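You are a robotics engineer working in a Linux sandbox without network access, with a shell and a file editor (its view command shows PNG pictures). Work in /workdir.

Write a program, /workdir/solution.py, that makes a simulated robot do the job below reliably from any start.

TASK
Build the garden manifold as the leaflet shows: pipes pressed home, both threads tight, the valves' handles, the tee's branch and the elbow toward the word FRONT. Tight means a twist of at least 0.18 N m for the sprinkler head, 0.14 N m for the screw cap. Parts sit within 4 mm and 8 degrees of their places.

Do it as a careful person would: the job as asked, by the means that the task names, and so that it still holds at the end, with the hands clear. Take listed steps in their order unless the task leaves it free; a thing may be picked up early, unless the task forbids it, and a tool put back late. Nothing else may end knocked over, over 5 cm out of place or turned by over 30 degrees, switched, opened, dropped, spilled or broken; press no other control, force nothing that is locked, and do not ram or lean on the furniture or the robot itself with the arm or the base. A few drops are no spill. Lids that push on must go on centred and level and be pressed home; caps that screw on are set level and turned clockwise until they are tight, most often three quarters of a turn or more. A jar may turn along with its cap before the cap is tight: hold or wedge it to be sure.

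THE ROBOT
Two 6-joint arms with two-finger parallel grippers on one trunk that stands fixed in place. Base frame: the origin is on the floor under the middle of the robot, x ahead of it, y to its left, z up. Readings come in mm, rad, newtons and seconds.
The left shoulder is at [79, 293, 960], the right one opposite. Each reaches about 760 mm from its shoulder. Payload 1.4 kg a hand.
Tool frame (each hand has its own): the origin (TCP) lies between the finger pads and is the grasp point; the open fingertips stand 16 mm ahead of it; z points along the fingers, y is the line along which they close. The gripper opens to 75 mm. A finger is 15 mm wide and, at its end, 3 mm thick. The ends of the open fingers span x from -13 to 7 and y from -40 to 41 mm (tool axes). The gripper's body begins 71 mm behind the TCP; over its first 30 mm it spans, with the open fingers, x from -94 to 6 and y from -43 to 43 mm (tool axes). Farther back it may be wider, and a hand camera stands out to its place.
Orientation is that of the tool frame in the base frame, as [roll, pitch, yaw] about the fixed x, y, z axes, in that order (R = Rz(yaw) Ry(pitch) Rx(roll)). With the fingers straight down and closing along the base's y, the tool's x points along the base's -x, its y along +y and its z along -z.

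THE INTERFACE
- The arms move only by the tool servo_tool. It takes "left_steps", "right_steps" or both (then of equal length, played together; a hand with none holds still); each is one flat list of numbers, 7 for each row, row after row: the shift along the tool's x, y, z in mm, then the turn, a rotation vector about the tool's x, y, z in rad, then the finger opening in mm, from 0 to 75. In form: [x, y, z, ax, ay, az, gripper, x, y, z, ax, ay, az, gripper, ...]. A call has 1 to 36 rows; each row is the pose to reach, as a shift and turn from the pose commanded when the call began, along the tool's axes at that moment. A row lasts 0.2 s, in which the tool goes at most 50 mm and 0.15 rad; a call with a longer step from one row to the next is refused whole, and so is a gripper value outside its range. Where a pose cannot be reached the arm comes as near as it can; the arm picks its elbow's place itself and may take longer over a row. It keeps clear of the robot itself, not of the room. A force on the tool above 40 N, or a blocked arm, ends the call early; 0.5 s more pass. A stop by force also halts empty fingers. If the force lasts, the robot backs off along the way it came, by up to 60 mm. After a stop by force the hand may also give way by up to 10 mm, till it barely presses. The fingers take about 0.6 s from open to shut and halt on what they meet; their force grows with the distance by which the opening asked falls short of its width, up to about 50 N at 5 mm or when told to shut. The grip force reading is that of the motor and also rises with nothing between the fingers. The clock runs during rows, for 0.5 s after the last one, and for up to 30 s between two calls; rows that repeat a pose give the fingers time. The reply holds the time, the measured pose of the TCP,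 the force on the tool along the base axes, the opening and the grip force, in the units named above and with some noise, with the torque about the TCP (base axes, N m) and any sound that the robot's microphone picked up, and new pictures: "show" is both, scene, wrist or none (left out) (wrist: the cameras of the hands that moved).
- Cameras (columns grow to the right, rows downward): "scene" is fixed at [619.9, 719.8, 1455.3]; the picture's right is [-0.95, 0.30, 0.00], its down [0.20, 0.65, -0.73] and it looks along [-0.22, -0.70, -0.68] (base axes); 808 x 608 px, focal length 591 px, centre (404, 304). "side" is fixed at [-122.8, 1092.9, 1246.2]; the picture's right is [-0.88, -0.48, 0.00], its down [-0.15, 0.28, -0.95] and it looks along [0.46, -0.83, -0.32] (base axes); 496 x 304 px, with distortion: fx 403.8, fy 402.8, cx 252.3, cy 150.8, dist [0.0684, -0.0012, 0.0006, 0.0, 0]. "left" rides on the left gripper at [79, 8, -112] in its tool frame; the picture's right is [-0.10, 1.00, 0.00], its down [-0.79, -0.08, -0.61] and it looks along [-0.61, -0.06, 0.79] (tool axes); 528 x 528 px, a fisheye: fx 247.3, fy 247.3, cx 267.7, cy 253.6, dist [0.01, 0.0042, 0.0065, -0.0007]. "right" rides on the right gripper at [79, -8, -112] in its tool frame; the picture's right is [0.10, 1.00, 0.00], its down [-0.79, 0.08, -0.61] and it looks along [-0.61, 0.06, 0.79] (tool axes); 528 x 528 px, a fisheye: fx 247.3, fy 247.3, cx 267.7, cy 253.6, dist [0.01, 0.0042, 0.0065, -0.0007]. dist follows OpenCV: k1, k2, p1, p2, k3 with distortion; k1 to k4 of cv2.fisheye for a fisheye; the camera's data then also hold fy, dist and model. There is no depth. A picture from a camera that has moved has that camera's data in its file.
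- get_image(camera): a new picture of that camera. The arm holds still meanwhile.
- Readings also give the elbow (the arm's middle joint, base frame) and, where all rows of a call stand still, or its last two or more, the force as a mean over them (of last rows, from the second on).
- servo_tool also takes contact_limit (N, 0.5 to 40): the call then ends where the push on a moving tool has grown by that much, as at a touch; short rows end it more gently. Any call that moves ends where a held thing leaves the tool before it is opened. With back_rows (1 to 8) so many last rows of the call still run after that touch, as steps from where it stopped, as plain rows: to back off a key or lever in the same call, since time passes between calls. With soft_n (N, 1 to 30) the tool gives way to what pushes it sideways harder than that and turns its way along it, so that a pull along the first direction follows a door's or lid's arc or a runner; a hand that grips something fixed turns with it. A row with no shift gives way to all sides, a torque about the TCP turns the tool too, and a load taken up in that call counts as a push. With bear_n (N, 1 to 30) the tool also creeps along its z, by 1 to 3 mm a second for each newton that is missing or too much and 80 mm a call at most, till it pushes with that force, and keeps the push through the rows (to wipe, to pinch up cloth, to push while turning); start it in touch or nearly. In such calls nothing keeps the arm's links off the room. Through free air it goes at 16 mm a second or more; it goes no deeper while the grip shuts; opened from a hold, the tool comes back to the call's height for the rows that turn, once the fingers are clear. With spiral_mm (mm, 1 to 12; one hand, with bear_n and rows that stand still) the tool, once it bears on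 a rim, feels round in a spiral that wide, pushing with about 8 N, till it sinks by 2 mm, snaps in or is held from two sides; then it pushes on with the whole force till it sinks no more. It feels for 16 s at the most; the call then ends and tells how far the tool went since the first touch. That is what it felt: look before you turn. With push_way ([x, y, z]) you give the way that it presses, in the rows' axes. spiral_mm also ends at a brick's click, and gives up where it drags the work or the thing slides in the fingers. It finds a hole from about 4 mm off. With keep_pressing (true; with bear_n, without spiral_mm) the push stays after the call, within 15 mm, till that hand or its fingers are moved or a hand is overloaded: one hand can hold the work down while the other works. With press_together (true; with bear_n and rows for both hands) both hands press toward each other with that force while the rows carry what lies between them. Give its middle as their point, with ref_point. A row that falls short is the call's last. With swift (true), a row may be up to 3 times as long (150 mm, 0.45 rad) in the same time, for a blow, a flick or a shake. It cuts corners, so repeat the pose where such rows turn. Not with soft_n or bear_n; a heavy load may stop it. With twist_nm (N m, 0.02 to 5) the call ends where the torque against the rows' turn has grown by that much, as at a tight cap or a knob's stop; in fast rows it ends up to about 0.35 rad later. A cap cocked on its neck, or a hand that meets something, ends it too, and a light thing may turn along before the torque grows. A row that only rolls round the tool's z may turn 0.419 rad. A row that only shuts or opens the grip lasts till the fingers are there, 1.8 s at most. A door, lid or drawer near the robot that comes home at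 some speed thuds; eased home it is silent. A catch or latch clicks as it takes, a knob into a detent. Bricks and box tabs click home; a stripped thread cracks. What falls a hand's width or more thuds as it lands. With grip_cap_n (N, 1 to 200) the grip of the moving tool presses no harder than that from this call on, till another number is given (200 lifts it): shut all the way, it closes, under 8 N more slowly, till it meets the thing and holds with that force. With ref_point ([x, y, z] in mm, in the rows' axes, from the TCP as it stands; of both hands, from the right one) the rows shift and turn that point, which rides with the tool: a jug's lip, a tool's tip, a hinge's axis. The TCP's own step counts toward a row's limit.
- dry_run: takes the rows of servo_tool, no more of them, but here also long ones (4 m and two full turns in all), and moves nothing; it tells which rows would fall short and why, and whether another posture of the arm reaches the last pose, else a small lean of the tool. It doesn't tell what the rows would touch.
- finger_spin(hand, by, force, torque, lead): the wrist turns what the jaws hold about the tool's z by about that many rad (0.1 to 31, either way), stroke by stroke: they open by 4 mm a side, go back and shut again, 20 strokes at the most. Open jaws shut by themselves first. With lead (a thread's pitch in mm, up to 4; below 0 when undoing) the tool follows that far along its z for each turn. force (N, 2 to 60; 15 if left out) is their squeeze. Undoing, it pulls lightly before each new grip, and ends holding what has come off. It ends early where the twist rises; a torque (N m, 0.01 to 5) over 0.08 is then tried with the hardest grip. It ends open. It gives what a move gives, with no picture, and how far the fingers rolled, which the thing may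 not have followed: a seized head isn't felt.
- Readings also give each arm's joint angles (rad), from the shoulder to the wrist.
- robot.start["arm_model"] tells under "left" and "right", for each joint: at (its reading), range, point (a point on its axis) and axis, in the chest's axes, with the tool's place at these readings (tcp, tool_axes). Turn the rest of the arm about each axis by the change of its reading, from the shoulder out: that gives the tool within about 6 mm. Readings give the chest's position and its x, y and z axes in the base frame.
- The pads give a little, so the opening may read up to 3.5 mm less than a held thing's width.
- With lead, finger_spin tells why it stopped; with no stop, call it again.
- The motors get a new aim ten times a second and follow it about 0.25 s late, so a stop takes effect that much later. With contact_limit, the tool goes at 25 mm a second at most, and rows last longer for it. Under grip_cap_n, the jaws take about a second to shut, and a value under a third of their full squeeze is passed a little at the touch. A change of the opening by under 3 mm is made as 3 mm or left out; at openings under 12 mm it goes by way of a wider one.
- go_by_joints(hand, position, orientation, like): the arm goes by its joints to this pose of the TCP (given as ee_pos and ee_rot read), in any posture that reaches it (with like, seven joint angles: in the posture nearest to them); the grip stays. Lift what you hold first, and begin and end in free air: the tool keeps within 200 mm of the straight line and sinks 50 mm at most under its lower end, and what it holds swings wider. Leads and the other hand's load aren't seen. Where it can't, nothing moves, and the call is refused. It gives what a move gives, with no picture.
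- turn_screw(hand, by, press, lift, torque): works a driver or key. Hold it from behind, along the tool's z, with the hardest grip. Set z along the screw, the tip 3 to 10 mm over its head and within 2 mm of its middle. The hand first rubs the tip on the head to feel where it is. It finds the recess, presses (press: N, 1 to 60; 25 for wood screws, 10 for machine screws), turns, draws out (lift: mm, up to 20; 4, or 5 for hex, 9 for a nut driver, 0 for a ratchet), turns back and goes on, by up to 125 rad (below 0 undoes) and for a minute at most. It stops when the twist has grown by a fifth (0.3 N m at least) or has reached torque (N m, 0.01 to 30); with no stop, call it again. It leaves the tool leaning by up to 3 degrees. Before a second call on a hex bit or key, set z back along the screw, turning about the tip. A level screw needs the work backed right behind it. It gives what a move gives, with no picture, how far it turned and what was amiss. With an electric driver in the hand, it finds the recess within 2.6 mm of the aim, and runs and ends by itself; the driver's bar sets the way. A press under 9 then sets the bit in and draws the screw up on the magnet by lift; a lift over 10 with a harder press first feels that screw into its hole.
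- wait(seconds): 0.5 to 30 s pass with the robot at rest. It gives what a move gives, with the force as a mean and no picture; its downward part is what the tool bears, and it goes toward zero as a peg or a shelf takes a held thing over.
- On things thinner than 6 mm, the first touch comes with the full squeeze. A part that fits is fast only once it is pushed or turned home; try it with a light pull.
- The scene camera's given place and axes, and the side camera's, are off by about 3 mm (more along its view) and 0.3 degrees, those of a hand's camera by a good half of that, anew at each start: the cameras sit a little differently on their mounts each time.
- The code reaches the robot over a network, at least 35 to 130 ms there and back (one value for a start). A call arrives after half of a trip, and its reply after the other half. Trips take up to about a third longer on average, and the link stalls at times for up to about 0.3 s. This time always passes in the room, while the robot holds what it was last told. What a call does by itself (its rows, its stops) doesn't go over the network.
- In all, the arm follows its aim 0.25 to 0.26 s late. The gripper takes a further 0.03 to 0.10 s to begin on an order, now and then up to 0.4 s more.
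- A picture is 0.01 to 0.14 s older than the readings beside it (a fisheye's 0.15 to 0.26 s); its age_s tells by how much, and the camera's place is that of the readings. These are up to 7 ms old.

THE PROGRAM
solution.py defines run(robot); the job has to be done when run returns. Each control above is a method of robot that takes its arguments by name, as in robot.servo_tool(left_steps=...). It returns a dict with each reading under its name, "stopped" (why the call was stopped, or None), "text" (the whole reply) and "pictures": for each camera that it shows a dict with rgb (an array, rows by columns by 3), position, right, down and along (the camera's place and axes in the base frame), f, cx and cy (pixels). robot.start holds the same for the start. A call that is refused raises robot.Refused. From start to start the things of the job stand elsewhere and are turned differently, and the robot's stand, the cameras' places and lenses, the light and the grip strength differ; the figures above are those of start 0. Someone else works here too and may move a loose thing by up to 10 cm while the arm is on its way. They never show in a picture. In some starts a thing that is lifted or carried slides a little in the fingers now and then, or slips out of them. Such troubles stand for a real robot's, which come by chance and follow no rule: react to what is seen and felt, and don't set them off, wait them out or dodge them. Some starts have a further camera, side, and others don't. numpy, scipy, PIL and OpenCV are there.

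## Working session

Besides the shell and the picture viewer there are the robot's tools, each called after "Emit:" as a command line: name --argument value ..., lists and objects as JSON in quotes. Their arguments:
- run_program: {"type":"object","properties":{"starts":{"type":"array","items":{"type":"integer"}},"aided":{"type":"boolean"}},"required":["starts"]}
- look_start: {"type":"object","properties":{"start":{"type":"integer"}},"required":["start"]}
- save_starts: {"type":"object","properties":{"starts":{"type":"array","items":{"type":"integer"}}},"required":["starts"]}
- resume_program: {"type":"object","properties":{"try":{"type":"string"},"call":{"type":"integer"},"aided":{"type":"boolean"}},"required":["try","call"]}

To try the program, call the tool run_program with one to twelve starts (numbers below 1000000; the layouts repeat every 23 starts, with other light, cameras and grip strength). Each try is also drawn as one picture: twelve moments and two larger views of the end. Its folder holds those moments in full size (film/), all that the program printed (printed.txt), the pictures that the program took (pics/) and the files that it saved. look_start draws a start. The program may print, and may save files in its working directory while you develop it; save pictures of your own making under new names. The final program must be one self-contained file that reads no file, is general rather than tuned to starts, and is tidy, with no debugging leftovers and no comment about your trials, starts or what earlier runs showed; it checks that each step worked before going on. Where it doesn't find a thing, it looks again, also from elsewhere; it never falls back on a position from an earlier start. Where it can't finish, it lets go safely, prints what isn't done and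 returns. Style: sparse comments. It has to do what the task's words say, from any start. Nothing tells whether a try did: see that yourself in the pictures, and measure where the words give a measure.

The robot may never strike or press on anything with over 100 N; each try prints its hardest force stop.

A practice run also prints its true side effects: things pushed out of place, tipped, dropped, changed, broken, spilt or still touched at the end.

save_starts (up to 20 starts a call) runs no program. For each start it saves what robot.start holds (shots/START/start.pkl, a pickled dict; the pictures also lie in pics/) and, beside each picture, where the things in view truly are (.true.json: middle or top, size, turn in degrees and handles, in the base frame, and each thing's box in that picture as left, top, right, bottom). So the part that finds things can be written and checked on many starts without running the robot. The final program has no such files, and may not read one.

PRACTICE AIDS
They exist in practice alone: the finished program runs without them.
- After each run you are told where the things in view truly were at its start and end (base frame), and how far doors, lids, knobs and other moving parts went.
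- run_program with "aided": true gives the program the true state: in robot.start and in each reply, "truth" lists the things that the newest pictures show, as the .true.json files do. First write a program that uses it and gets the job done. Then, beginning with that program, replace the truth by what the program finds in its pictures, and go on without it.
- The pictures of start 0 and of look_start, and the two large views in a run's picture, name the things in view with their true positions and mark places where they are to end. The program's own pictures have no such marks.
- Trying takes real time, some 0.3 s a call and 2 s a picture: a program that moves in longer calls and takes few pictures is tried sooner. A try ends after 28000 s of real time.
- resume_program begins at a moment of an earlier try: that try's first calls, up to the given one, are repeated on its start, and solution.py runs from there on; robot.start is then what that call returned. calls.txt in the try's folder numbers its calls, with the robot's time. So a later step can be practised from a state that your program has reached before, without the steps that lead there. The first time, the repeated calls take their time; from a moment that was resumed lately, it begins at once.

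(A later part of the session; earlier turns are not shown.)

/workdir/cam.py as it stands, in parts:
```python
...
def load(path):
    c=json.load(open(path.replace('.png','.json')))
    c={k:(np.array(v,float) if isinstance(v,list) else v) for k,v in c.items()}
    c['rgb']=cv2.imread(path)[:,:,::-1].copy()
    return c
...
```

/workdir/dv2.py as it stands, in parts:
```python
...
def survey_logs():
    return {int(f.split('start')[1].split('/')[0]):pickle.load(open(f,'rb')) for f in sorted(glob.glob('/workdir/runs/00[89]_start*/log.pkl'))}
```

```bash
cd /workdir; cat src/h_arm.py src/i_clear.py src/j_grips.py; cat mk.sh dev.py harness.py
```

```text
# ---------------------------------------------------------------- an arm

GIVE = 1 / np.array([80.0, 80, 80, 11, 11, 11]) + 1 / 450
BACKLASH = np.array([0.155, 0.03, 0.015, 0.005, 0.058, 0.03]) * DEG
DRIFT = spread(0.35, 0.09)
OPEN = 75.0


def read_pose(reply, hand):
    return pose(reply[hand + '_ee_pos'], Rotation.from_euler('xyz', reply[hand + '_ee_rot']).as_matrix())


class Arm:
    """Takes and gives true poses; its errors are part of the world's state."""

    def __init__(self, robot, world, hand):
        self.robot, self.world, self.hand = robot, world, hand
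        self.q = solve_joints(hand, read_pose(robot.start, hand))[0]
        self.command, self.lash = self.q.copy(), np.zeros(6)
        self.gap, self.opening = robot.start[hand + '_finger_gap'], OPEN
        self.mount = inverse(read_pose(robot.start, hand)) @ View(robot.start['pictures'][hand]).T
        self.palette, self.unsure = None, np.ones(6)
        # the joints' zero errors are taken to cancel at the tool where it points down
        down = solve_joints(hand, pose([380, 250 * SIDES[hand], 880]) @ FINGERS_DOWN)[0]
        tie = np.vstack([np.eye(6), -jacobian(hand, down)[:3]])
        zero = np.array([0.4, 0.7, 0.4, 3, 2.5, 3]) * DEG
        slots = world.extend(tie @ [0, 0.5 * DEG, 0, 0, 0, 0], tie * zero ** 2 @ tie.T + np.diag([0] * 6 + [16] * 3))
        self.zero, self.base = slots[:6], slots[6:]
        self.sag = world.extend(np.array([0, 1.5, 1, 1.7, 2.4, 0]) * DEG, np.diag(np.array([0, 1, 1, 0.5, 0.5, 0]) * DEG) ** 2)
        self.drift = world.extend(np.zeros(6), DRIFT)
        self.seat = world.extend(np.zeros(6), spread((1.3, 1.3, 2.3), 0.18))
        self.T = self.true_pose(self.q, self.lash)
        world.arms[hand] = self

    def levers(self, q):
        """The hand's lever about each joint, in metres."""
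        frames = links(self.hand, q)
        mass = (frames[6] @ [-44, 0, -90, 1])[..., :3]
        return np.stack([dot(frame[..., :3, k], np.cross(mass - frame[..., :3, 3], -UP))
                         for frame, k in zip(frames, JOINT_AXES)], -1) / 1000

    def errors(self, q, lash):
        return self.world.x[self.zero] + self.world.x[self.sag] * self.levers(q) - BACKLASH * lash

    def true_pose(self, q, lash):
        x = self.world.x
        return nudged(shifted(links(self.hand, q + self.errors(q, lash))[6], x[self.base]), x[self.drift])

    def joints(self, T):
        """Readings at which the tool truly is at T, and the margin to the arm's limits."""
        x = self.world.x
        undone = pose(T[..., :3, 3] - x[self.base] - x[self.drift[:3]],
                      Rotation.from_rotvec(-x[self.drift[3:]]).as_matrix() @ T[..., :3, :3])
        q, margin = solve_joints(self.hand, undone)
        q = q - self.errors(q - x[self.zero], 0)
        inside = np.minimum(np.minimum(q - JOINT_LOW, JOINT_HIGH - q).min(-1), q[..., 2] - FOREARM_BEND - 0.2)
        return q, np.minimum(margin + 0.03, inside)

    def camera(self, T=None):
        step = self.world.x[self.seat]
        return (self.T if T is None else T) @ self.mount @ nudged(np.eye(4), step)

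    def sensitivity(self, camera=False):
        S, A = np.zeros((6, len(self.world.x))), about(self.T[:3, 3])
        J = A @ jacobian(self.hand, self.q + self.world.x[self.zero])
        S[:, self.zero], S[:, self.sag], S[:3, self.base], S[:, self.drift] = J, J * self.levers(self.q), np.eye(3), A
        if camera:
            T = self.camera()
            S[:, self.seat] = about(T[:3, 3]) @ both_axes(T)
        return S

    def hand_body(self):
        return Body('hand', gripper(round(self.gap)), self.T, self)

    def note(self, reply, passed=()):
        """Takes in the readings after a call that led through the joint angles passed."""
        q, world = solve_joints(self.hand, read_pose(reply, self.hand))[0], self.world
        path = np.diff(np.vstack([self.q, *passed, q]), axis=0)
        for step in path:
            self.lash = np.clip(self.lash + step / (0.1 * DEG), -1, 1)
        kept = np.exp(-(np.abs(path).sum(0) @ [500, 500, 400, 200, 150, 100]) / 80)
        world.x[self.drift] *= kept
        world.P[self.drift] *= kept
        world.P[:, self.drift] *= kept
        world.P[np.ix_(self.drift, self.drift)] += (1 - kept ** 2) * DRIFT
        self.q, self.gap = q, reply[self.hand + '_finger_gap']
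        self.force = np.array(reply[self.hand + '_wrist_force'])
        self.torque = np.array(reply[self.hand + '_wrist_torque'])
        self.grip = reply[self.hand + '_grasp_force']
        world.refresh()

    def view(self, picture):
        view = View(picture)
        view.T = self.camera()
        view.palette = self.palette = self.palette or Palette(view)
        return view

    def friction(self, q):
        """How far each joint trails its command while it moves."""
        band = np.array([0.24, 0.06, 0.40, 0.32, 0.31, 0.31])
        band[1] += 1.6 * abs(self.levers(q)[1])
        return band * DEG

    def lead(self, q, force):
        """How far the command has to lead each joint for the tool to push with this force."""
        return GIVE * (jacobian(self.hand, q)[:3].T @ force) / 1000

    def send(self, commands, passed=(), opening=None, look=False, **options):
        """Plays rows of commanded joint angles; returns whether the arm got through them."""
        opening = self.opening if opening is None else opening
        letting_go, self.opening = self.opening == 0 < opening, opening
        chunks = np.array_split(np.vstack([commands] + [commands[-1]] * (2 if look else 0)), len(commands) // 34 + 1)
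        for chunk in chunks:
            steps = inverse(links(self.hand, self.command)[6]) @ links(self.hand, chunk)[6]
            rows = np.c_[steps[:, :3, 3], Rotation.from_matrix(steps[:, :3, :3]).as_rotvec(), [opening] * len(steps)]
            reply = self.robot.servo_tool(**{self.hand + '_steps': np.round(rows, 5).ravel().tolist()}, **options,
                                          **({'show': 'wrist'} if look and chunk is chunks[-1] else {}))
            self.command, self.stopped, self.text = chunk[-1], reply['stopped'], reply['text']
            if self.stopped:
                break
        self.note(reply, () if self.stopped else passed)
        if self.stopped or letting_go:
            self.command, self.unsure = self.q, np.ones(6)
        if look and self.hand in reply['pictures']:
            self.support = self.world.observe(self, self.view(reply['pictures'][self.hand]))
        return not self.stopped

    def rows(self, path, pace, force=np.zeros(3)):
        """Commands along a path of joint angles, ahead of it by the joints' friction and by a push."""
        rows, start = [], self.q
        way = np.clip((self.command - self.q - self.lead(self.q, force)) / self.friction(self.q), -1, 1)
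        for end in path:
            step = offset(*links(self.hand, np.array([end, start]))[6])
            count = int(max(norm(step[:3]) / pace, max(norm(step[3:]), np.abs(end - start).max()) / 0.1)) + 1
            ahead = np.sign(end - start)
            way = ahead + (way - ahead) * np.exp(-np.abs(end - start) / (0.1 * DEG))
            rows += list(np.linspace(start, end, count + 1)[1:] + self.friction(end) * way + self.lead(end, force))
            start = end
        return np.array(rows), way

    def follow(self, path, pace=30.0, **options):
        """Moves through free air along a path of joint angles."""
        before, (rows, way) = self.q, self.rows(path, pace)
        if not self.send(np.vstack([rows, rows[-1]]), path[:-1], **options):
            return False
        # the true command is not reported, so it is inferred from where the joints come to rest
        band = self.friction(self.q)
        moved = (np.abs(way) > 0.9) & ((self.q - before) * way > 0.15 * DEG)
        error = self.q + band * np.where(moved, way, np.clip((self.command - self.q) / band, -1.2, 1.2)) - self.command
        self.command = self.command + error * np.maximum(self.unsure, 0.3)
        self.unsure = np.where(moved, self.unsure / (1 + self.unsure), self.unsure)
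        return True

    def line(self, *poses):
        """Joint angles along straight lines through the poses."""
        points, start = [], self.T
        for T in poses:
            step = offset(T, start)
            count = int(max(norm(step[:3]) / 12, norm(step[3:]) / 0.06)) + 1
            points += [nudged(start, step * k / count) for k in range(1, count + 1)]
            start = T
        return self.joints(np.array(points))[0]

    def go(self, *poses, **options):
        return self.follow(self.line(*poses), **options)

    def hold(self, opening=None, rows=2, **options):
        return self.send(np.array([self.command] * rows), opening=opening, **options)


# ---------------------------------------------------------------- keeping clear of things

FAR = 25.0
FINGER_SKIN = Shape(block(FINGER, ROBOT)).skin(7)
PALM = [(x, y, -84, 17) for x in (-80, -56, -32, -8) for y in (-36, -12, 12, 36)]
WRIST = [(-44, 0, z, 40) for z in (-115, -145, -175)]
CAMERA = [(79, 0, -116, 26), (50, 0, -120, 22), (20, 0, -120, 22)]


def balls(points, radius=0.0):
    return np.c_[points, np.full(len(points), radius)]


def hand_balls(gap):
    finger = FINGER_SKIN + [0, gap / 2, 0]
    return np.vstack([balls(finger), balls(finger * [1, -1, 1]), PALM, WRIST, CAMERA])


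def carried(T, local):
    """Balls (x, y, z, radius) given in a frame, at each pose of that frame."""
    points = apply(T, local[:, :3])
    return np.concatenate([points, np.broadcast_to(local[:, 3:], points.shape[:-1] + (1,))], -1)


def forearm_balls(hand, q):
    elbow, wrist = (frame[..., :3, 3] for frame in links(hand, q)[2:4])
    points = np.stack([wrist + s * (elbow - wrist) for s in (0, 0.25, 0.5)], -2)
    return np.concatenate([points, np.full(points.shape[:-1] + (1,), 45.0)], -1)


def clearance(sets, bodies, floor=TABLE_Z):
    """For each set of balls, the least distance to the bodies and the table, up to FAR."""
    points, radii = sets[..., :3].reshape(-1, 3), sets[..., 3].ravel()
    gaps = np.minimum(points[:, 2] - radii - floor, FAR)
    low, high = points.min(0, initial=np.inf), points.max(0, initial=-np.inf)
    for body in bodies:
        centre, half = body.centre, np.abs(body.T[:3, :3]) @ body.shape.half + FAR
        if (centre + half + 45 > low).all() and (centre - half - 45 < high).all():
            near = np.flatnonzero(points[:, 2] - radii < centre[2] + half[2])
            near = near[(np.abs(points[near] - centre) < half + radii[near, None]).all(1)]
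            distance = body.shape.distances(apply(inverse(body.T), points[near])).min(1) - radii[near]
            gaps[near] = np.minimum(gaps[near], distance)
    return gaps.reshape(sets.shape[:-1]).min(-1, initial=FAR)


def surroundings(fittings, pipes):
    """Room kept for what stands behind and beside the two boards, and for the robot's trunk."""
    x, right, left = (fittings.T[0, 3] + pipes.T[0, 3]) / 2, fittings.T[1, 3], pipes.T[1, 3]
    behind = block([(x + dx, y, TABLE_Z + z) for dx, z in ((140, 0), (230, 260), (400, 260), (400, 0))
                    for y in (right + 130, left - 110)], UNKNOWN)
    zones = [behind, box((x - 60, x + 200), (right - 400, right - 165), (TABLE_Z, TABLE_Z + 90), UNKNOWN),
             box((x + 100, x + 400), (left + 125, left + 400), (TABLE_Z, TABLE_Z + 350), UNKNOWN),
             box((-100, 125), (-400, 400), (0, 1020), UNKNOWN)]
    return [Body('surroundings', Shape(zone), np.eye(4)) for zone in zones]


# ---------------------------------------------------------------- ways to hold and to rest each part

ROUND, PLAY = 24, 16.0
EVERY_SPIN = tuple(range(0, 360, 15))


def zone(height, width, cost=0.0, spins=(0,), depths=(0, 7), frame=np.eye(4)):
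    return frame @ pose([0, 0, height]), width, cost, spins, depths


def pipe_zones(*heights):
    return [zone(height, 2 * PIPE, 0.004 * height, depths=(0,)) for height in heights]


VALVE_ZONES = [zone(69, 2 * FITTING, 0.1, EVERY_SPIN, (3,)), zone(42, 37, 0.2, (90, 270), (5,))]
# each part's number of turns that look alike, and where the pads may take it
HOLDS = {
    'long pipe': (ROUND, pipe_zones(50, 68, 85, 100)),
    'short pipe': (ROUND, pipe_zones(44, 54, 66)),
    'stub pipe': (ROUND, pipe_zones(42, 50)),
    'blue valve': (1, VALVE_ZONES),
    'red valve': (1, VALVE_ZONES),
    'tee': (1, [zone(42, 2 * FITTING, 0, (90, 270), (0,)), zone(66, 2 * FITTING, 0.15, EVERY_SPIN, (3,))]),
    'elbow': (1, [zone(24, 2 * FITTING, 0, (90, 270)), zone(27, 53.2, 0.8, (0, 180), (3,), pose([0, -13.2, 0])),
                  zone(29, 2 * FITTING, 1.0, (0, 180), (4,), pose([0, 0, 40]) @ turn(0, np.pi / 2))]),
    'adaptor': (6, [zone(28, 31, 0, (90,)), zone(11, 2 * FITTING, 0.5, (0, 15, 30, 45), (7,)),
                    zone(41, 19.4, 0.8, (0, 15, 30, 45), (10,))]),
    'hose tail': (ROUND, [zone(16, 2 * FITTING)]),
    'sprinkler head': (ROUND, [zone(10, 31.8, depths=(6, 9))]),
    'screw cap': (ROUND, [zone(10, 31.2, depths=(6, 9))]),
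    'stop end': (ROUND, [zone(15, 2 * FITTING, depths=(2, 7))]),
    'washer': (ROUND, [zone(1.5, 31, depths=(10, 12.5))]),
}


class Kind:
    """All grips that suit a part, as tool poses in its frame, and the poses in which it rests on a level top."""

    def __init__(self, name):
        self.shape, (order, zones) = SHAPES[name], HOLDS[name]
        self.round, self.alike = order == ROUND, turn(2, np.arange(order) * 2 * np.pi / order)
        self.skin = balls(self.shape.skin(7))
        itself, tilts = [Body(name, self.shape, np.eye(4))], np.arange(-135, 136, 7.5) * DEG
        grips, widths, costs = [], [], []
        for frame, width, cost, spins, depths in zones:
            for spin in spins:
                for depth in depths:
                    G = frame @ leaning(spin * DEG, tilts) @ pose([0, 0, -depth])
                    shut = clearance(carried(G, hand_balls(width + 3)), itself, -np.inf)
                    wide = clearance(carried(G @ pose([0, 0, -12]), hand_balls(width + PLAY)), itself, -np.inf)
                    palm = clearance(carried(G, np.array(PALM + CAMERA)), itself, -np.inf)
                    good = (shut > 1) & (wide > 2) & (palm > 5)
                    grips += list(G[good])
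                    widths += [width] * good.sum()
                    costs += [cost + 0.01 * depth] * good.sum()
        self.grips, self.widths, self.costs = np.array(grips), np.array(widths), np.array(costs)
        self.rests = self.resting_poses()

    def resting_poses(self):
        skin = self.shape.skin(3)
        mass, corners = skin.mean(0), self.shape.points
        if self.round:
            angles = np.radians(np.arange(181.0))
            downs = np.c_[np.sin(angles), 0 * angles, -np.cos(angles)]
        else:
            downs = ConvexHull(corners).equations[:, :3]
        heights = ((corners - mass) @ downs.T).max(0)
        rests, taken = [np.eye(4)], [-UP]
        for k in np.argsort(heights):
            lowest = heights[k] <= heights[downs @ downs[k] > np.cos(10 * DEG)].min() + 0.02
            if lowest and (self.alike[:, :3, :3] @ downs[k] @ np.transpose(taken)).max() < np.cos(20 * DEG):
                R = Rotation.align_vectors([-UP], [downs[k]])[0].as_matrix()
                rests.append(pose(heights[k] * UP - R @ mass, R))
                taken.append(downs[k])
        return rests

    def squared(self, T):
        """T with a round part turned about its axis so that its y axis lies level."""
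        across = np.cross(UP, T[:3, 2])
        if not self.round or norm(across) < 0.15:
            return T
        return pose(T[:3, 3], np.column_stack([np.cross(unit(across), T[:3, 2]), unit(across), T[:3, 2]]))


kind_of = lru_cache(None)(Kind)
#!/bin/bash
# mk.sh experiment.py : solution.py = src + experiment
cat src/*.py > solution.py; for f in "$@"; do echo >> solution.py; echo >> solution.py; cat $f >> solution.py; done
python -c "import ast;ast.parse(open('solution.py').read())"
import glob,pickle,json,sys,time,os
for f in sorted(glob.glob('/workdir/src/*.py')): exec(compile(open(f).read(),f,'exec'))
np.set_printoptions(precision=2,suppress=True,linewidth=170)
from sheet import sheet
import pickle,hashlib,glob,os,time,traceback
np.set_printoptions(precision=2,suppress=True,linewidth=170)
def _strip(r):
    r=dict(r)
    if r.get('pictures'): r['pictures']={c:{**p,'rgb':hashlib.md5(np.ascontiguousarray(p['rgb']).tobytes()).hexdigest()} for c,p in r['pictures'].items()}
    return r
def load_tape(folder):
    log=pickle.load(open(folder+'/tape.pkl','rb')); files={}
    for d in {folder}|set(log[0][1].get('from',[])):
        if not os.path.exists(d+'/hash.pkl'): pickle.dump({hashlib.md5(np.ascontiguousarray(cv2.imread(f)[:,:,::-1]).tobytes()).hexdigest():os.path.abspath(f) for f in glob.glob(d+'/pics/*.png')},open(d+'/hash.pkl','wb'))
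        files.update(pickle.load(open(d+'/hash.pkl','rb')))
    return log,files
def _fill(r,files):
    r=dict(r)
    if r.get('pictures'): r['pictures']={c:{**p,'rgb':np.ascontiguousarray(cv2.imread(files[p['rgb']])[:,:,::-1])} for c,p in r['pictures'].items()}
    return r
class TapeEnd(BaseException): pass
class Tape:
    def __init__(self,robot,replay=None,upto=10**9):
        self.robot=robot; self.old=[]; self.Refused=robot.Refused if robot else type('Refused',(Exception,),{}); self.truth={}
        if replay:
            log,self.files=load_tape(replay); self.old=log[:upto+1]; self.start=_fill(log[0][2],self.files)
            self.log=[('start',{'from':[replay]+log[0][1].get('from',[])},log[0][2])]
        else: self.start=robot.start; self.log=[('start',{},_strip(robot.start))]
        self.see(self.start)
    def see(self,r):
        self.last=r
        for t in r.get('truth') or []: self.truth[t['name']]=t
    @property
    def n(self): return len(self.log)-1
    def __getattr__(self,name):
        if name.startswith('_'): raise AttributeError(name)
        def call(**args):
            if len(self.log)<len(self.old):
                e=self.old[len(self.log)]; self.log.append(e)
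                if e[0]!=name: print('TAPE MISMATCH',self.n,e[0],name)
                if isinstance(e[2],str): raise self.Refused(e[2])
                r=_fill(e[2],self.files)
            elif self.robot is None: raise TapeEnd()
            else:
                try: r=getattr(self.robot,name)(**args)
                except self.Refused as x: self.log.append((name,args,str(x))); raise
                self.log.append((name,args,_strip(r)))
            self.see(r); return r
        return call
    def save(self):
        if self.robot: pickle.dump(self.log,open('tape.pkl','wb'))
def said(r): return ' | '.join(l for l in r['text'].split('\n') if 'joints allow' not in l and not l.startswith(('left_','right_','clock','chest','truth','[','{',' ')))[:400]
```

```bash
cd /workdir; cat x_common.py x3.py x4.py x5.py dv2.py pv.py
```

```text
NAMES={'manifold header':'header','threaded adaptor':'adaptor','rubber washer':'washer','blue-handled stop valve':'blue valve','red-handled stop valve':'red valve','banded tee':'tee','spout elbow':'elbow'}
def truth_pose(t):
    R=turn(2,t['yaw']*DEG); shape=SHAPES[NAMES.get(t['name'],t['name'])]
    if 60<t['tilt']<120: R=R@turn(1,t['tilt']*DEG)
    if t['tilt']>170: R=R@turn(0,np.pi)
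    return shifted(R,np.array(t['centre'])-apply(R,shape.centre))
def aim_coarse(W,a,v):
    o=Outline(v,W.bodies,W.bodies+[a.hand_body()])
    im=cv2.GaussianBlur(np.log(v.rgb+25),(0,0),1.0); gx,gy=cv2.Sobel(im,cv2.CV_32F,1,0)/8,cv2.Sobel(im,cv2.CV_32F,0,1)/8
    p,q,c=(gx*gx).sum(2),(gx*gy).sum(2),(gy*gy).sum(2); m=np.sqrt(p+c); sat=m/(m+.08)
    E=cv2.GaussianBlur(np.dstack([(p-c)/(p+c+1e-9)*sat,2*q/(p+c+1e-9)*sat]),(0,0),2)
    k=np.random.default_rng(0).permutation(len(o.normals))[:500]; n=o.normals[k]; f=np.c_[n[:,0]**2-n[:,1]**2,2*n[:,0]*n[:,1]]*o.length[k,None]
    P=o.points()[k]; T0=v.T; p0=v.project(P); J=np.stack([(v.project(P,nudged(T0,np.r_[0,0,0,e*.02]))-v.project(P,nudged(T0,np.r_[0,0,0,-e*.02])))/.04 for e in np.eye(3)],-1)
    g=np.arange(-8,8.01)*DEG; G=np.stack(np.meshgrid(g,g,g),-1).reshape(-1,3); G=G[norm(G)<=8.8*DEG]
    y=G[(sample(E,p0+np.einsum('nij,wj->wni',J,G))*f).sum((1,2)).argmax()]
    S=a.sensitivity(True)[3:]; K=W.P@S.T@np.linalg.inv(S@W.P@S.T+np.eye(3)*(1*DEG)**2); W.x+=K@y; W.P-=K@S@W.P; W.refresh(); v.T=a.camera()
def boot(robot):
    W=World(); A={h:Arm(robot,W,h) for h in SIDES}; R={}; TR=list(robot.start['truth'])
    for h,a in A.items():
        a.follow([a.joints(pose([370,330*SIDES[h],1000])@leaning(0,10*DEG))[0]]); a.hold(rows=1,show='wrist'); R[h]=robot.last; TR+=R[h]['truth']
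    for t in TR:
        n=NAMES.get(t['name'],t['name'])
        if n in SHAPES and not any(b.name==n and norm(b.centre-t['centre'])<10 for b in W.bodies):
            b=Body(n,SHAPES[n],truth_pose(t)); b.t=t
            if t['tilt']<6: W.put(b,b.T,spread((1.5,1.5,.3),(.3,.3,1)) if n=='header' else spread((1.5,1.5,.5),(1,1,3)))
    get=lambda n:[b for b in W.bodies if b.name==n]
    w=get('washer')[0]; lp=get('long pipe')
    T=pose([*w.T[:2,3],720])@turn(2,w.t['yaw']*DEG)@pose([54.55,88.15,0]); W.put(Body('fittings board',SHAPES['fittings board'],T),T,spread((2,2,.2),(.1,.1,1)))
    T=pose([*(lp[0].T[:2,3]+lp[1].T[:2,3])/2,720])@turn(2,lp[0].t['yaw']*DEG)@pose([0,-77.5,0]); W.put(Body('pipe board',SHAPES['pipe board'],T),T,spread((2,2,.2),(.1,.1,1)))
    for h,a in A.items():
        v=a.view(R[h]['pictures'][h]); aim_coarse(W,a,v); W.observe(a,v)
    x,y=w.T[:2,3]; px,py=x+90,y+637; hx,hy=get('header')[0].T[:2,3]
    for h,G in (('left',[(px-15,py+80,925,-10,20),(px-15,py-80,925,10,20),(hx-30,hy+140,930,-15,25),(330,380,1000,0,10)]),('right',[(x+72,y-145,905,10,20),(x+72,y+35,905,-10,20),(hx-30,hy-140,930,15,25),(330,-380,1000,0,10)])):
        for g in G:
            T=pose(g[:3])@leaning(g[3]*DEG,g[4]*DEG)
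            while A[h].joints(T)[1]<.05: T=T@turn(1,-.05)
            A[h].follow([A[h].joints(T)[0]],look=True)
    return W,A,get
def bearing(a,p): d=p-shoulder(a.hand); return np.arctan2(d[1],d[0])
def servo(a,fn,tol=.7,tries=5,say=True):
    for k in range(tries):
        r=a.go(fn(),look=True); e=offset(a.T,fn())
        if say: print('  servo',a.robot.n,e[:3],e[3:]/DEG,a.stopped or '',' '.join('%s:%d'%(b.name[:4],u*100) for b,(u,n) in a.support.items() if b.holder or b.name=='header'))
        if norm(e[:2])<tol and abs(e[2])<2*tol and norm(e[3:])<1*DEG: break
def pick(W,a,b,height,heading,tilt,opening=45,lift=50,deep=0,**kw):
    G=lambda: pose(apply(b.T,[0,0,height]))@leaning(heading,tilt)@pose([0,0,-deep])
    pre=lambda d: G()@pose([0,0,-d])
    a.go(shifted(a.T,[0,0,max(0,940-a.T[2,3])]),opening=opening); a.follow([a.joints(shifted(pre(35),[0,0,60]))[0]]); a.go(pre(35),look=True); servo(a,G,1.0,3)
    r=a.hold(0,rows=1,**kw); r=a.hold(0,rows=2); print('gripped',a.robot.n,a.gap,a.grip,a.force)
    M=np.linalg.inv(about(apply(inverse(a.T),b.T[:3,3]))); W.put(b,b.T,M@spread((1,.7,1),(1.5,2,1.5))@M.T,a)
    g0=inverse(a.T)@b.T; a.go(shifted(a.T,[0,0,lift]),pace=12,look=True); e=offset(inverse(a.T)@b.T,g0); print('lifted',a.robot.n,a.gap,a.force,e[:3],e[3:]/DEG,a.support.get(b))
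def carry_pose(a,b,T,heading):
    """tool pose that has b at T, spun about its axis to the heading"""
    X=T@inverse(b.T)@a.T; y=X[:3,1]; h=np.arctan2(-y[0],y[1]); return T@turn(2,heading-h)@inverse(b.T)@a.T
def release(W,a,b,opening=45):
    a.hold(opening,rows=1); W.put(b,b.T,spread((1,1,2),2))
def run(robot):
    import sys
    robot=Tape(robot,*RESUME); out=sys.stdout; sys.stdout=open('out.txt','w',buffering=1)
    try: main(robot)
    except Exception: traceback.print_exc(file=sys.stdout); print('CRASH',file=out)
    sys.stdout=out; robot.save()

def tru(robot,*names): return [(t['name'][:6],t['centre'],t['foot_top_z'],t['yaw'],t['tilt']) for t in robot.last.get('truth',[]) if NAMES.get(t['name'],t['name']) in names]
def min_tilt(a,p,heading,margin=.12):
    for t in range(0,80,2):
        if a.joints(pose(p)@leaning(heading,t*DEG))[1]>margin and a.joints(pose(p+[0,0,30])@leaning(heading,t*DEG))[1]>.05: return t*DEG
def bear(a,poses,F,pace=3,look=True,**kw):
    path=a.line(*poses); rows,way=a.rows(path,pace,np.array([0,0,-F])); rows=np.vstack([rows,rows[-1],rows[-1]]); a.send(rows,path[:-1],look=look,**kw); a.mean=np.array(a.robot.last.get(a.hand+'_mean force',a.force))
def pulse(a,q,F,stay=3):
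    c=q+a.lead(q,np.array([0,0,-F])); n=max(4,int(norm(offset(*links(a.hand,np.array([c,q]))[6])[:3])/32)+1)
    a.send(np.vstack([np.linspace(a.command,c,n+1)[1:],[c]*stay,np.linspace(c,q+a.lead(q,np.array([0,0,-2.])),n+1)[1:]]))
def spun(T,c,ang): return pose(c)@turn(2,ang)@pose(-np.array(c))@T
def insert(W,a,b,S,hd,depth=21,top=36):
    rel=lambda:(inverse(S(0))@b.T)[:3,3]
    at=lambda z,xy=(0,0): carry_pose(a,b,S(z)@pose([*xy,0]),hd); rng=np.random.default_rng(2)
    for t in range(15):
        if t%5==0:
            if t: a.go(shifted(a.T,[0,0,10]),pace=6); loosen(W,a,b)
            a.go(at(18),look=True); a.go(at(11),look=True); a.go(at(6),look=True)
        a.go(*([shifted(a.T,[0,0,4-rel()[2]])] if t%5 else []),at(3),at(-5,rng.normal(0,.5,2)*(t>0)),pace=3); print(b.name,'tap',a.robot.n,rel(),a.force,said(a.robot.last))
        if rel()[2]<-3.2: break
    else: raise Exception('no entry')
    a.go(shifted(a.T,[0,0,-depth-rel()[2]]),pace=3); loosen(W,a,b); a.hold(look=True); print('  in',rel(),a.force,said(a.robot.last),tru(a.robot,b.name)); q0=a.q; z0=a.T[2,3]
    if 'snap' in a.text or not top: return
    for F in range(8,top+1,4):
        pulse(a,q0,F); print('  F',F,'%.1f'%(a.T[2,3]-z0),said(a.robot.last)[:100])
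        if 'snap' in a.text or a.stopped: break
    loosen(W,a,b); a.hold(look=True); print('  home',rel(),tru(a.robot,b.name))
def leave(W,a,b,opening=50):
    a.hold(opening,rows=3); W.put(b,b.T,spread((1,1,2),2)); a.go(a.T@pose([0,0,-30]),look=True); a.go(shifted(a.T@pose([0,0,-20]),[0,0,20]))
def park(a): a.follow([a.joints(pose([270,450*SIDES[a.hand],1030])@leaning(0,10*DEG))[0]])
def loosen(W,a,b):
    M=np.linalg.inv(about(apply(inverse(a.T),b.T[:3,3]))); W.doubt(b,M@spread((.7,.3,.7),(1,2,1))@M.T)
    for x in W.bodies:
        if x.name=='header' or (x.T[2,3]>760 and not x.holder): W.doubt(x,spread((1.5,1.5,.1),(.3,.3,.3)))
RESUME=('/workdir/runs/014_start55',114)
def main(robot):
    W,A,get=boot(robot); a=A['right']; H=get('header')[0]; b=get('screw cap')[0]
    S=lambda z: H.T@pose([OUTLETS[4],0,93.1+z]); hd=bearing(a,S(0)[:3,3]); tilt=max(min_tilt(a,S(20)[:3,3],hd+d) for d in (-.6,0,.6)); print('tilt',tilt/DEG)
    pick(W,a,b,20,bearing(a,b.T[:3,3]),tilt,opening=50,lift=130)
    a.follow([a.joints(carry_pose(a,b,S(40),hd+.6))[0]],look=True)
    rel=lambda:(inverse(S(0))@b.T)[:3,3]
    servo(a,lambda: carry_pose(a,b,S(3),hd+.6),.8); p=rel(); a.go(shifted(a.T,[0,0,-5-p[2]]),pace=2,look=True); print('enter',p,rel(),a.force,a.torque,said(robot.last))
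    r=push(a,a.q,[0,0,-3],look=True); print('lean',rel(),a.mean,said(r),tru(robot,'screw cap'))
    for stroke in range(18):
        T0=a.T; c=S(0)[:3,3]; c[:2]=b.T[:2,3]
        for k in range(1,5):
            Ts=np.array([pose(c)@turn(2,-.3*(k-1+u))@pose(-c)@T0 for u in (.25,.5,.75,1,1,1)]); q=a.joints(Ts)[0]; way=np.sign(q[3]-q[0])
            r=a.send(np.array([loaded(a,x,[0,0,-3])+a.friction*way*[1,0,0,0,1,1] for x in q])); a.note(r)
            lag=offset(Ts[-1],a.T); print(stroke,k,'z',rel(),'lag %.1f'%(lag[5]/DEG),r['right_mean force'],a.torque,said(r))
            if r['stopped']: a.command=a.q
            if abs(a.torque[2])>.7: break
        tight=abs(a.torque[2])>.7
        r=push(a,a.q,[0,0,-1]); a.hold(46,rows=2); a.command=a.q; W.put(b,b.T,spread((1,1,2),2)); W.doubt(H,spread((1,1,.1),(.2,.2,.3)))
        G=lambda h:pose(apply(b.T,[0,0,20]))@leaning(h,tilt)
        a.go(G(hd),G(hd+.6),look=True); print('regrip',rel(),tru(robot,'screw cap','header'))
        if tight: break
        servo(a,lambda:G(hd+.6),1,2,say=False); a.hold(0,rows=2); W.put(b,b.T,spread(1,1.5),a)
    a.hold(50,rows=3); a.go(a.T@pose([0,0,-40]),look=True); print('end',rel())
RESUME=()
def main(robot):
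    W,A,get=boot(robot); a=A['left']; H=get('header')[0]; b=p1=min(get('long pipe'),key=lambda b:b.T[1,3])
    S=lambda z: H.T@pose([OUTLETS[0],0,SOCKET_TOP+z]); tilt=45*DEG
    pick(W,a,b,65,bearing(a,b.T[:3,3])+.25,tilt,lift=130)
    hd=bearing(a,S(0)[:3,3]); a.follow([a.joints(carry_pose(a,b,S(60),hd))[0]],look=True); insert(W,a,b,S,hd)
    T=a.T; c=b.T[:3,3]
    for ang in (-.1,-.2,-.3,-.2,0): bear(a,[spun(T,c,ang)],3); print('twist',ang,a.torque,[t for t in tru(robot,'long pipe','header') if t[1][1]<200],said(robot.last))
    leave(W,a,b); park(a)
    a=A['right']; b=get('adaptor')[0]; S=lambda z: p1.T@pose([0,0,115+z]); hd=bearing(a,S(0)[:3,3]); tilt=min_tilt(a,S(30)[:3,3],hd)+4*DEG; print('tilt',tilt/DEG)
    a.follow([a.joints(pose(b.T[:3,3]+[0,0,150])@leaning(0,.3))[0]],look=True)
    yaw=np.arctan2(b.T[1,0],b.T[0,0])-np.pi/2; h0=bearing(a,b.T[:3,3]); h0+=wrap((yaw-h0)*6)/6
    pick(W,a,b,30,h0,tilt,opening=55,lift=200)
    a.follow([a.joints(carry_pose(a,b,S(25),hd))[0]],look=True); insert(W,a,b,S,hd)
    T=a.T; c=b.T[:3,3]
    for ang in (-.1,-.2,-.3,-.2,0): bear(a,[spun(T,c,ang)],3); print('twist',ang,a.torque,tru(robot,'adaptor','header'),said(robot.last))
    leave(W,a,b); ad=b; b=get('washer')[0]; S=lambda z: ad.T@pose([0,0,46.4+z])
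    a.follow([a.joints(pose(b.T[:3,3]+[0,0,230])@leaning(0,.5))[0]])
    pick(W,a,b,1.5,0,tilt,opening=45,lift=220,deep=10,grip_cap_n=4); print(tru(robot,'washer'))
    a.follow([a.joints(carry_pose(a,b,S(25),hd))[0]],look=True); insert(W,a,b,S,hd,8,0); leave(W,a,b,40); print('washer',tru(robot,'washer','adaptor'))
    b=get('sprinkler head')[0]; a.follow([a.joints(pose(b.T[:3,3]+[0,0,230])@leaning(0,.5))[0]])
    pick(W,a,b,10,0,tilt,opening=48,lift=220,deep=6,grip_cap_n=200)
    a.follow([a.joints(carry_pose(a,b,S(25),hd))[0]],look=True); insert(W,a,b,S,hd,6,0); leave(W,a,b,48); print('sprinkler',tru(robot,'sprinkler head','adaptor')); park(a)
    L=A['left']; L.follow([L.joints(pose([300,130,1060])@leaning(-60*DEG,75*DEG))[0]])
    for hd in (0,90,-90):
        a.follow([a.joints(pose([350,-130,950])@leaning(hd*DEG,0))[0]]); L.hold(rows=1,show='wrist'); pickle.dump((L.camera(),a.T,a.q,robot.last['pictures']['left']),open(f'hand{hd}.pkl','wb'))
    park(a); park(L)
RESUME=()
def main(robot):
    W,A,get=boot(robot); a=A['left']; H=get('header')[0]; k=0 if H.T[1,0]<0 else 3; b=sorted(get('long pipe'),key=lambda b:b.T[0,3])[1]
    S=lambda z: H.T@pose([OUTLETS[k],0,SOCKET_TOP+z]); tilt=45*DEG; rng=np.random.default_rng(1); LOG=[]
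    b=min(get('long pipe'),key=lambda b:b.T[1,3])
    pick(W,a,b,65,bearing(a,b.T[:3,3])+.25,tilt,lift=130)
    hd=bearing(a,S(0)[:3,3]); a.follow([a.joints(carry_pose(a,b,S(60),hd))[0]],look=True)
    rel=lambda:(inverse(S(0))@b.T)[:3,3]
    at=lambda z,xy=(0,0): carry_pose(a,b,S(z)@pose([*xy,0]),hd)
    def aim():
        M=np.linalg.inv(about(apply(inverse(a.T),b.T[:3,3]))); a.go(shifted(a.T,[0,0,max(0,14-rel()[2])]),pace=6); W.doubt(b,M@spread((.3,.2,.3),(.5,1.5,.5))@M.T); W.doubt(H,spread((.5,.5,0),(0,0,.2)))
        a.go(at(20),look=True); a.go(at(12),look=True); a.go(at(7),look=True); print('aim',robot.n,rel(),[t for t in tru(robot,'long pipe','header') if t[2][0]>780 or t[0][0]=='m'])
    aim()
    for t in range(40):
        xy=rng.normal(0,.6,2); up=[shifted(a.T,[0,0,4-rel()[2]])] if t else []
        a.go(*up,at(3,xy),at(-4.5,xy),pace=3); LOG.append(('tap',xy,rel(),a.force,(inverse(S(0))@b.T)[:2,2]))
        if t%20==19: aim()
    for t in range(6):
        a.go(at(3),at(-1),pace=3); p=rel(); u=np.arange(1,31)*.62; T=a.T; f=1.+.5*(t%2)
        bear(a,[shifted(T,[(.8+.13*x)*np.cos(x),(.8+.13*x)*np.sin(x),-2-p[2]]) for x in u],f,look=False); print('spiral',f,p,rel(),a.mean); aim()
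    for t in range(4):
        a.go(at(3),at(-1,(1,1)),pace=3); p=rel()
        a.hold(rows=2,bear_n=5,spiral_mm=4,push_way=list(-a.T[2,:3])); print('builtin',p,rel(),a.force,said(robot.last)); a.command=a.q; a.unsure[:]=1
        if 'snap' in a.text: break
        aim()
    pickle.dump(LOG,open('log.pkl','wb')); leave(W,a,b)
from dev import *
NAMES={'manifold header':'header','threaded adaptor':'adaptor','rubber washer':'washer','blue-handled stop valve':'blue valve','red-handled stop valve':'red valve','banded tee':'tee','spout elbow':'elbow'}
def merge_truth(truths):
    T=[]
    for tr in truths:
        for t in tr:
            if not any(u['name']==NAMES.get(t['name'],t['name']) and norm(np.array(u['centre'])-t['centre'])<10 for u in T): T.append({**t,'name':NAMES.get(t['name'],t['name'])})
    return [t for t in T if t['name'] in SHAPES]
def truth_pose(t):
    R=turn(2,t['yaw']*DEG); shape=SHAPES[t['name']]
    if 60<t['tilt']<120: R=R@turn(1,t['tilt']*DEG)
    if t['tilt']>170: R=R@turn(0,np.pi)
    return shifted(R,np.array(t['centre'])-apply(R,shape.centre))
def truth_bodies(truths,stubs=True):
    B=[]
    for t in merge_truth(truths):
        b=Body(t['name'],SHAPES[t['name']],truth_pose(t)); b.t=t; b.ok=t['tilt']<6 or (t['tilt']==90 and 'pipe' in t['name']); B.append(b)
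    w=[b for b in B if b.name=='washer']; lp=[b for b in B if b.name=='long pipe']
    def add(n,T,ok=True): b=Body(n,SHAPES[n],T); b.ok=ok; b.t=None; B.append(b)
    if w: add('fittings board',pose([*w[0].T[:2,3],720])@turn(2,w[0].t['yaw']*DEG)@pose([54.55,88.15,0]))
    if len(lp)==2:
        P=pose([*(lp[0].T[:2,3]+lp[1].T[:2,3])/2,720])@turn(2,lp[0].t['yaw']*DEG)
        add('pipe board',P@pose([0,-77.5,0]))
        if stubs:
            for xy in ((-32,-109.5),(32,-142.5)): add('stub pipe',P@pose([*xy,9]),False)
    return B
def draw(view,o=None,scale=2,col=(0,255,0),im=None):
    if im is None: im=cv2.resize((255*(view.rgb/255)**.75).astype(np.uint8)[:,:,::-1],None,fx=scale,fy=scale,interpolation=cv2.INTER_CUBIC)
    if o is not None:
        for p,n in zip(view.project(o.points()),o.normals):
            t=np.array([n[1],-n[0]])*.9
            a,b=[tuple((((p+k*t+.5)*scale-.5)*16).round().astype(int)) for k in (-1,1)]
            cv2.line(im,a,b,col,1,cv2.LINE_AA,4)
    return im
def survey_logs():
    return {int(f.split('start')[1].split('/')[0]):pickle.load(open(f,'rb')) for f in sorted(glob.glob('/workdir/runs/00[89]_start*/log.pkl'))}
# pv.py run call[,call..] [zoom half cx cy] : wrist pictures of these calls
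from dev import *
exec(open('harness.py').read())
log,files=load_tape('/workdir/runs/'+sys.argv[1]); z,half,cx,cy=[float(x) for x in (sys.argv[3:]+['2','80','267','220'][len(sys.argv)-3:])]; ims=[]
for n in map(int,sys.argv[2].split(',')):
    while isinstance(log[n][2],str) or not log[n][2].get('pictures'): n+=1
    for c,p in _fill(log[n][2],files)['pictures'].items():
        im=(255*(p['rgb'][:,:,::-1]/255)**.75).astype(np.uint8)[int(max(cy-half,0)):int(cy+half),int(max(cx-half,0)):int(cx+half)]
        im=cv2.resize(im,None,fx=z,fy=z,interpolation=cv2.INTER_CUBIC); cv2.putText(im,f'{n}{c[0]}',(3,14),0,.5,(0,255,0)); ims.append(im)
k=max(1,min(len(ims),int(1100/ims[0].shape[1]))); ims+=[ims[0]*0]*(-len(ims)%k)
cv2.imwrite('v/a.png',np.vstack([np.hstack(ims[i:i+k]) for i in range(0,len(ims),k)]))
```

View /workdir/start0/pics/000_scene.png

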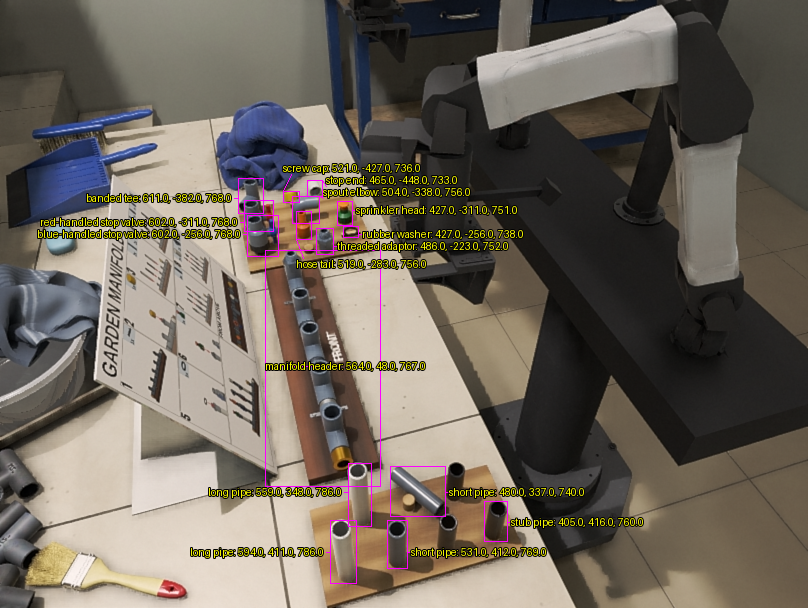

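```bash
cd /workdir; cat sheet.py; cat x_survey.py; cat > t1.py <<'E'
from dv2 import *
ims=[]
for s in range(0,40):
    st=pickle.load(open(f'shots/{s}/start.pkl','rb')); p=st['pictures']['scene']
    if s<24: ims.append(cv2.resize(p['rgb'][:,:,::-1],(252,190),interpolation=cv2.INTER_AREA))
    if s%4==0: print(s,np.array(p['position']),p['f'],p['rgb'].shape,p.get('model'),p.get('dist'))
cv2.imwrite('v/a.png',np.vstack([np.hstack(ims[i:i+6]) for i in range(0,24,6)]))
E
python t1.py
```

```text
import sys, cv2, numpy as np
def sheet(files, out, cols=3, scale=1.0, labels=None):
    ims=[cv2.imread(f) if isinstance(f,str) else f for f in files]
    h=max(i.shape[0] for i in ims); w=max(i.shape[1] for i in ims)
    rows=(len(ims)+cols-1)//cols
    S=np.zeros((rows*h,cols*w,3),np.uint8)
    for k,i in enumerate(ims):
        i=i.copy()
        if labels: cv2.putText(i,str(labels[k]),(5,22),0,0.7,(0,255,255),2)
        S[k//cols*h:k//cols*h+i.shape[0],k%cols*w:k%cols*w+i.shape[1]]=i
    if scale!=1: S=cv2.resize(S,None,fx=scale,fy=scale,interpolation=cv2.INTER_AREA if scale<1 else cv2.INTER_CUBIC)
    cv2.imwrite(out,S)
import pickle
def run(robot):
    LOG=[]
    def rd(r,h): return pose(r[h+'_ee_pos'],Rotation.from_euler('xyz',r[h+'_ee_rot']).as_matrix())
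    C={h:rd(robot.start,h) for h in SIDES}; TR=[robot.start['truth']]
    def go(G,tag):
        args={}; G={h:pose(g[:3])@leaning(g[3]*DEG,g[4]*DEG) for h,g in G.items()}
        for h in G:
            while solve_joints(h,G[h])[1]<.05: G[h]=G[h]@turn(1,-.05)
        n=int(max(max(norm(offset(G[h],C[h])[:3])/40,norm(offset(G[h],C[h])[3:])/.12) for h in G))+1
        for h in G:
            T=np.array([nudged(C[h],offset(G[h],C[h])*min(1,k/n)) for k in range(1,n+3)]); rel=inverse(C[h])@T
            args[h+'_steps']=[float(x) for x in np.c_[rel[:,:3,3],Rotation.from_matrix(rel[:,:3,:3]).as_rotvec(),np.full(len(T),75)].ravel()]; C[h]=T[-1]
        r=robot.servo_tool(**args,show='wrist'); TR.append(r['truth'])
        if r['stopped'] or 'reach' in r['text']: print(tag,r['text'][:200])
        for h in G: LOG.append(dict(tag=tag,hand=h,pic=r['pictures'][h],pose=rd(r,h),truth=r['truth'],gap=r[h+'_finger_gap']))
    go({'left':(370,330,1000,0,10),'right':(370,-330,1000,0,10)},'first')
    T={t['name']:t for tr in TR for t in tr}
    x,y=T['rubber washer']['centre'][:2]; hx,hy=T['manifold header']['centre'][:2]; px,py=x+90,y+637
    go({'left':(px-15,py+80,925,-10,20),'right':(x+72,y-145,905,10,20)},'a')
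    go({'left':(px+80,py,900,0,35),'right':(x+195,y-55,875,0,35)},'b')
    go({'left':(px-15,py-80,925,10,20),'right':(x+72,y+35,905,-10,20)},'c')
    go({'left':(hx-30,hy+140,930,-15,25),'right':(hx-30,hy-140,930,15,25)},'h')
    go({'left':(hx-10,hy+150,850,-30,45),'right':(hx-10,hy-150,850,30,45)},'g')
    pickle.dump(LOG,open('log.pkl','wb'))
0 [ 619.9  719.8 1455.3] 591.0 (608, 808, 3) None None
4 [ 825.8 -485.1 1629.7] 629.0 (608, 808, 3) None None
8 [ 758.3 -662.1 1368.6] 671.0 (608, 808, 3) None None
12 [ 917.9  328.3 1558.2] 714.8 (608, 808, 3) None None
16 [1058.2 -502.6 1566.4] 679.0 (608, 808, 3) None None
20 [ 523.2 -858.8 1404.3] 631.7 (608, 808, 3) None None
24 [ 797.8 -504.7 1596.3] 634.2 (608, 808, 3) None None
28 [ 974.6 -272.3 1575.3] 632.9 (608, 808, 3) None None
32 [-234.7  491.5 1885.7] 835.2 (608, 808, 3) None None
36 [ 741.5  607.  1554.5] 571.0 (608, 808, 3) None None
```

View /workdir/v/a.png

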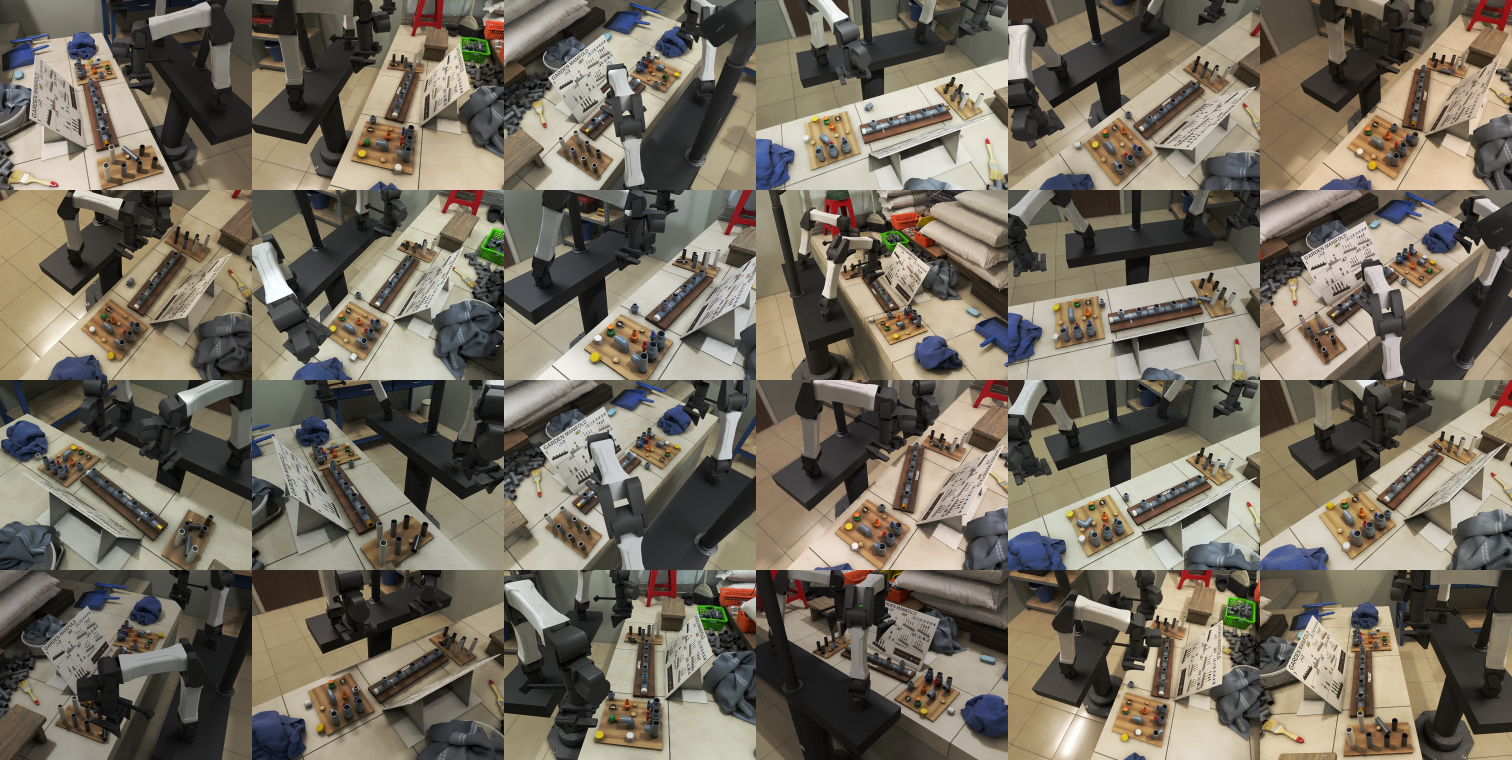

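```bash
cd /workdir; cat reg.py | head -40; cat > t1.py <<'E'
from dv2 import *
L=survey_logs(); print(sorted(L))
ims=[e['pic']['rgb'][:400,:,::-1] for e in L[46][:8]]
im=np.vstack([np.hstack(ims[i:i+4]) for i in range(0,8,4)])
cv2.imwrite('v/a.png',cv2.resize(im,None,fx=.75,fy=.75,interpolation=cv2.INTER_AREA))
E
python t1.py
```

```text
from dv import coarse,fit
from dv2 import *
import dv
V,BT=pickle.load(open('calib.pkl','rb'))
_,BS=dv.load_calib()
for s,B in BS.items():
    w=[b for b in B if b.name=='rubber washer'][0]; f=[b for b in B if b.name=='fboard'][0]; p=[b for b in B if b.name=='pboard'][0]
    print(s,apply(inverse(f.T),w.T[:3,3]),[apply(inverse(p.T),b.T[:3,3])[:2] for b in B if b.name=='long pipe'])
R={}
for s,L in survey_logs().items():
    B=truth_bodies([l['truth'] for l in L]); Bok=[b for b in B if b.ok]; q=[]
    for i,l in enumerate(L):
        v=View(l['pic']); T0=v.T; G=Body('g',gripper(l['gap']),l['pose'])
        o=Outline(v,Bok,B+[G]); coarse(v,o,8); G.T=v.T@inverse(T0)@l['pose']; o,C=fit(v,[],Bok,B+[G],T0,cs=(8,.1))
        q.append(o.w.sum()/o.length.sum()*3); R[s,i]=(v.T,v.T@inverse(T0)@l['pose'],q[-1])
    print(s,'%.2f'%min(q),end='; ')
pickle.dump(R,open('reg.pkl','wb'))
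[33, 38, 46, 47, 48, 49, 50, 51, 52, 53, 54, 55, 56, 57, 58, 59, 60, 62, 63, 64, 65, 66, 67, 68]
```

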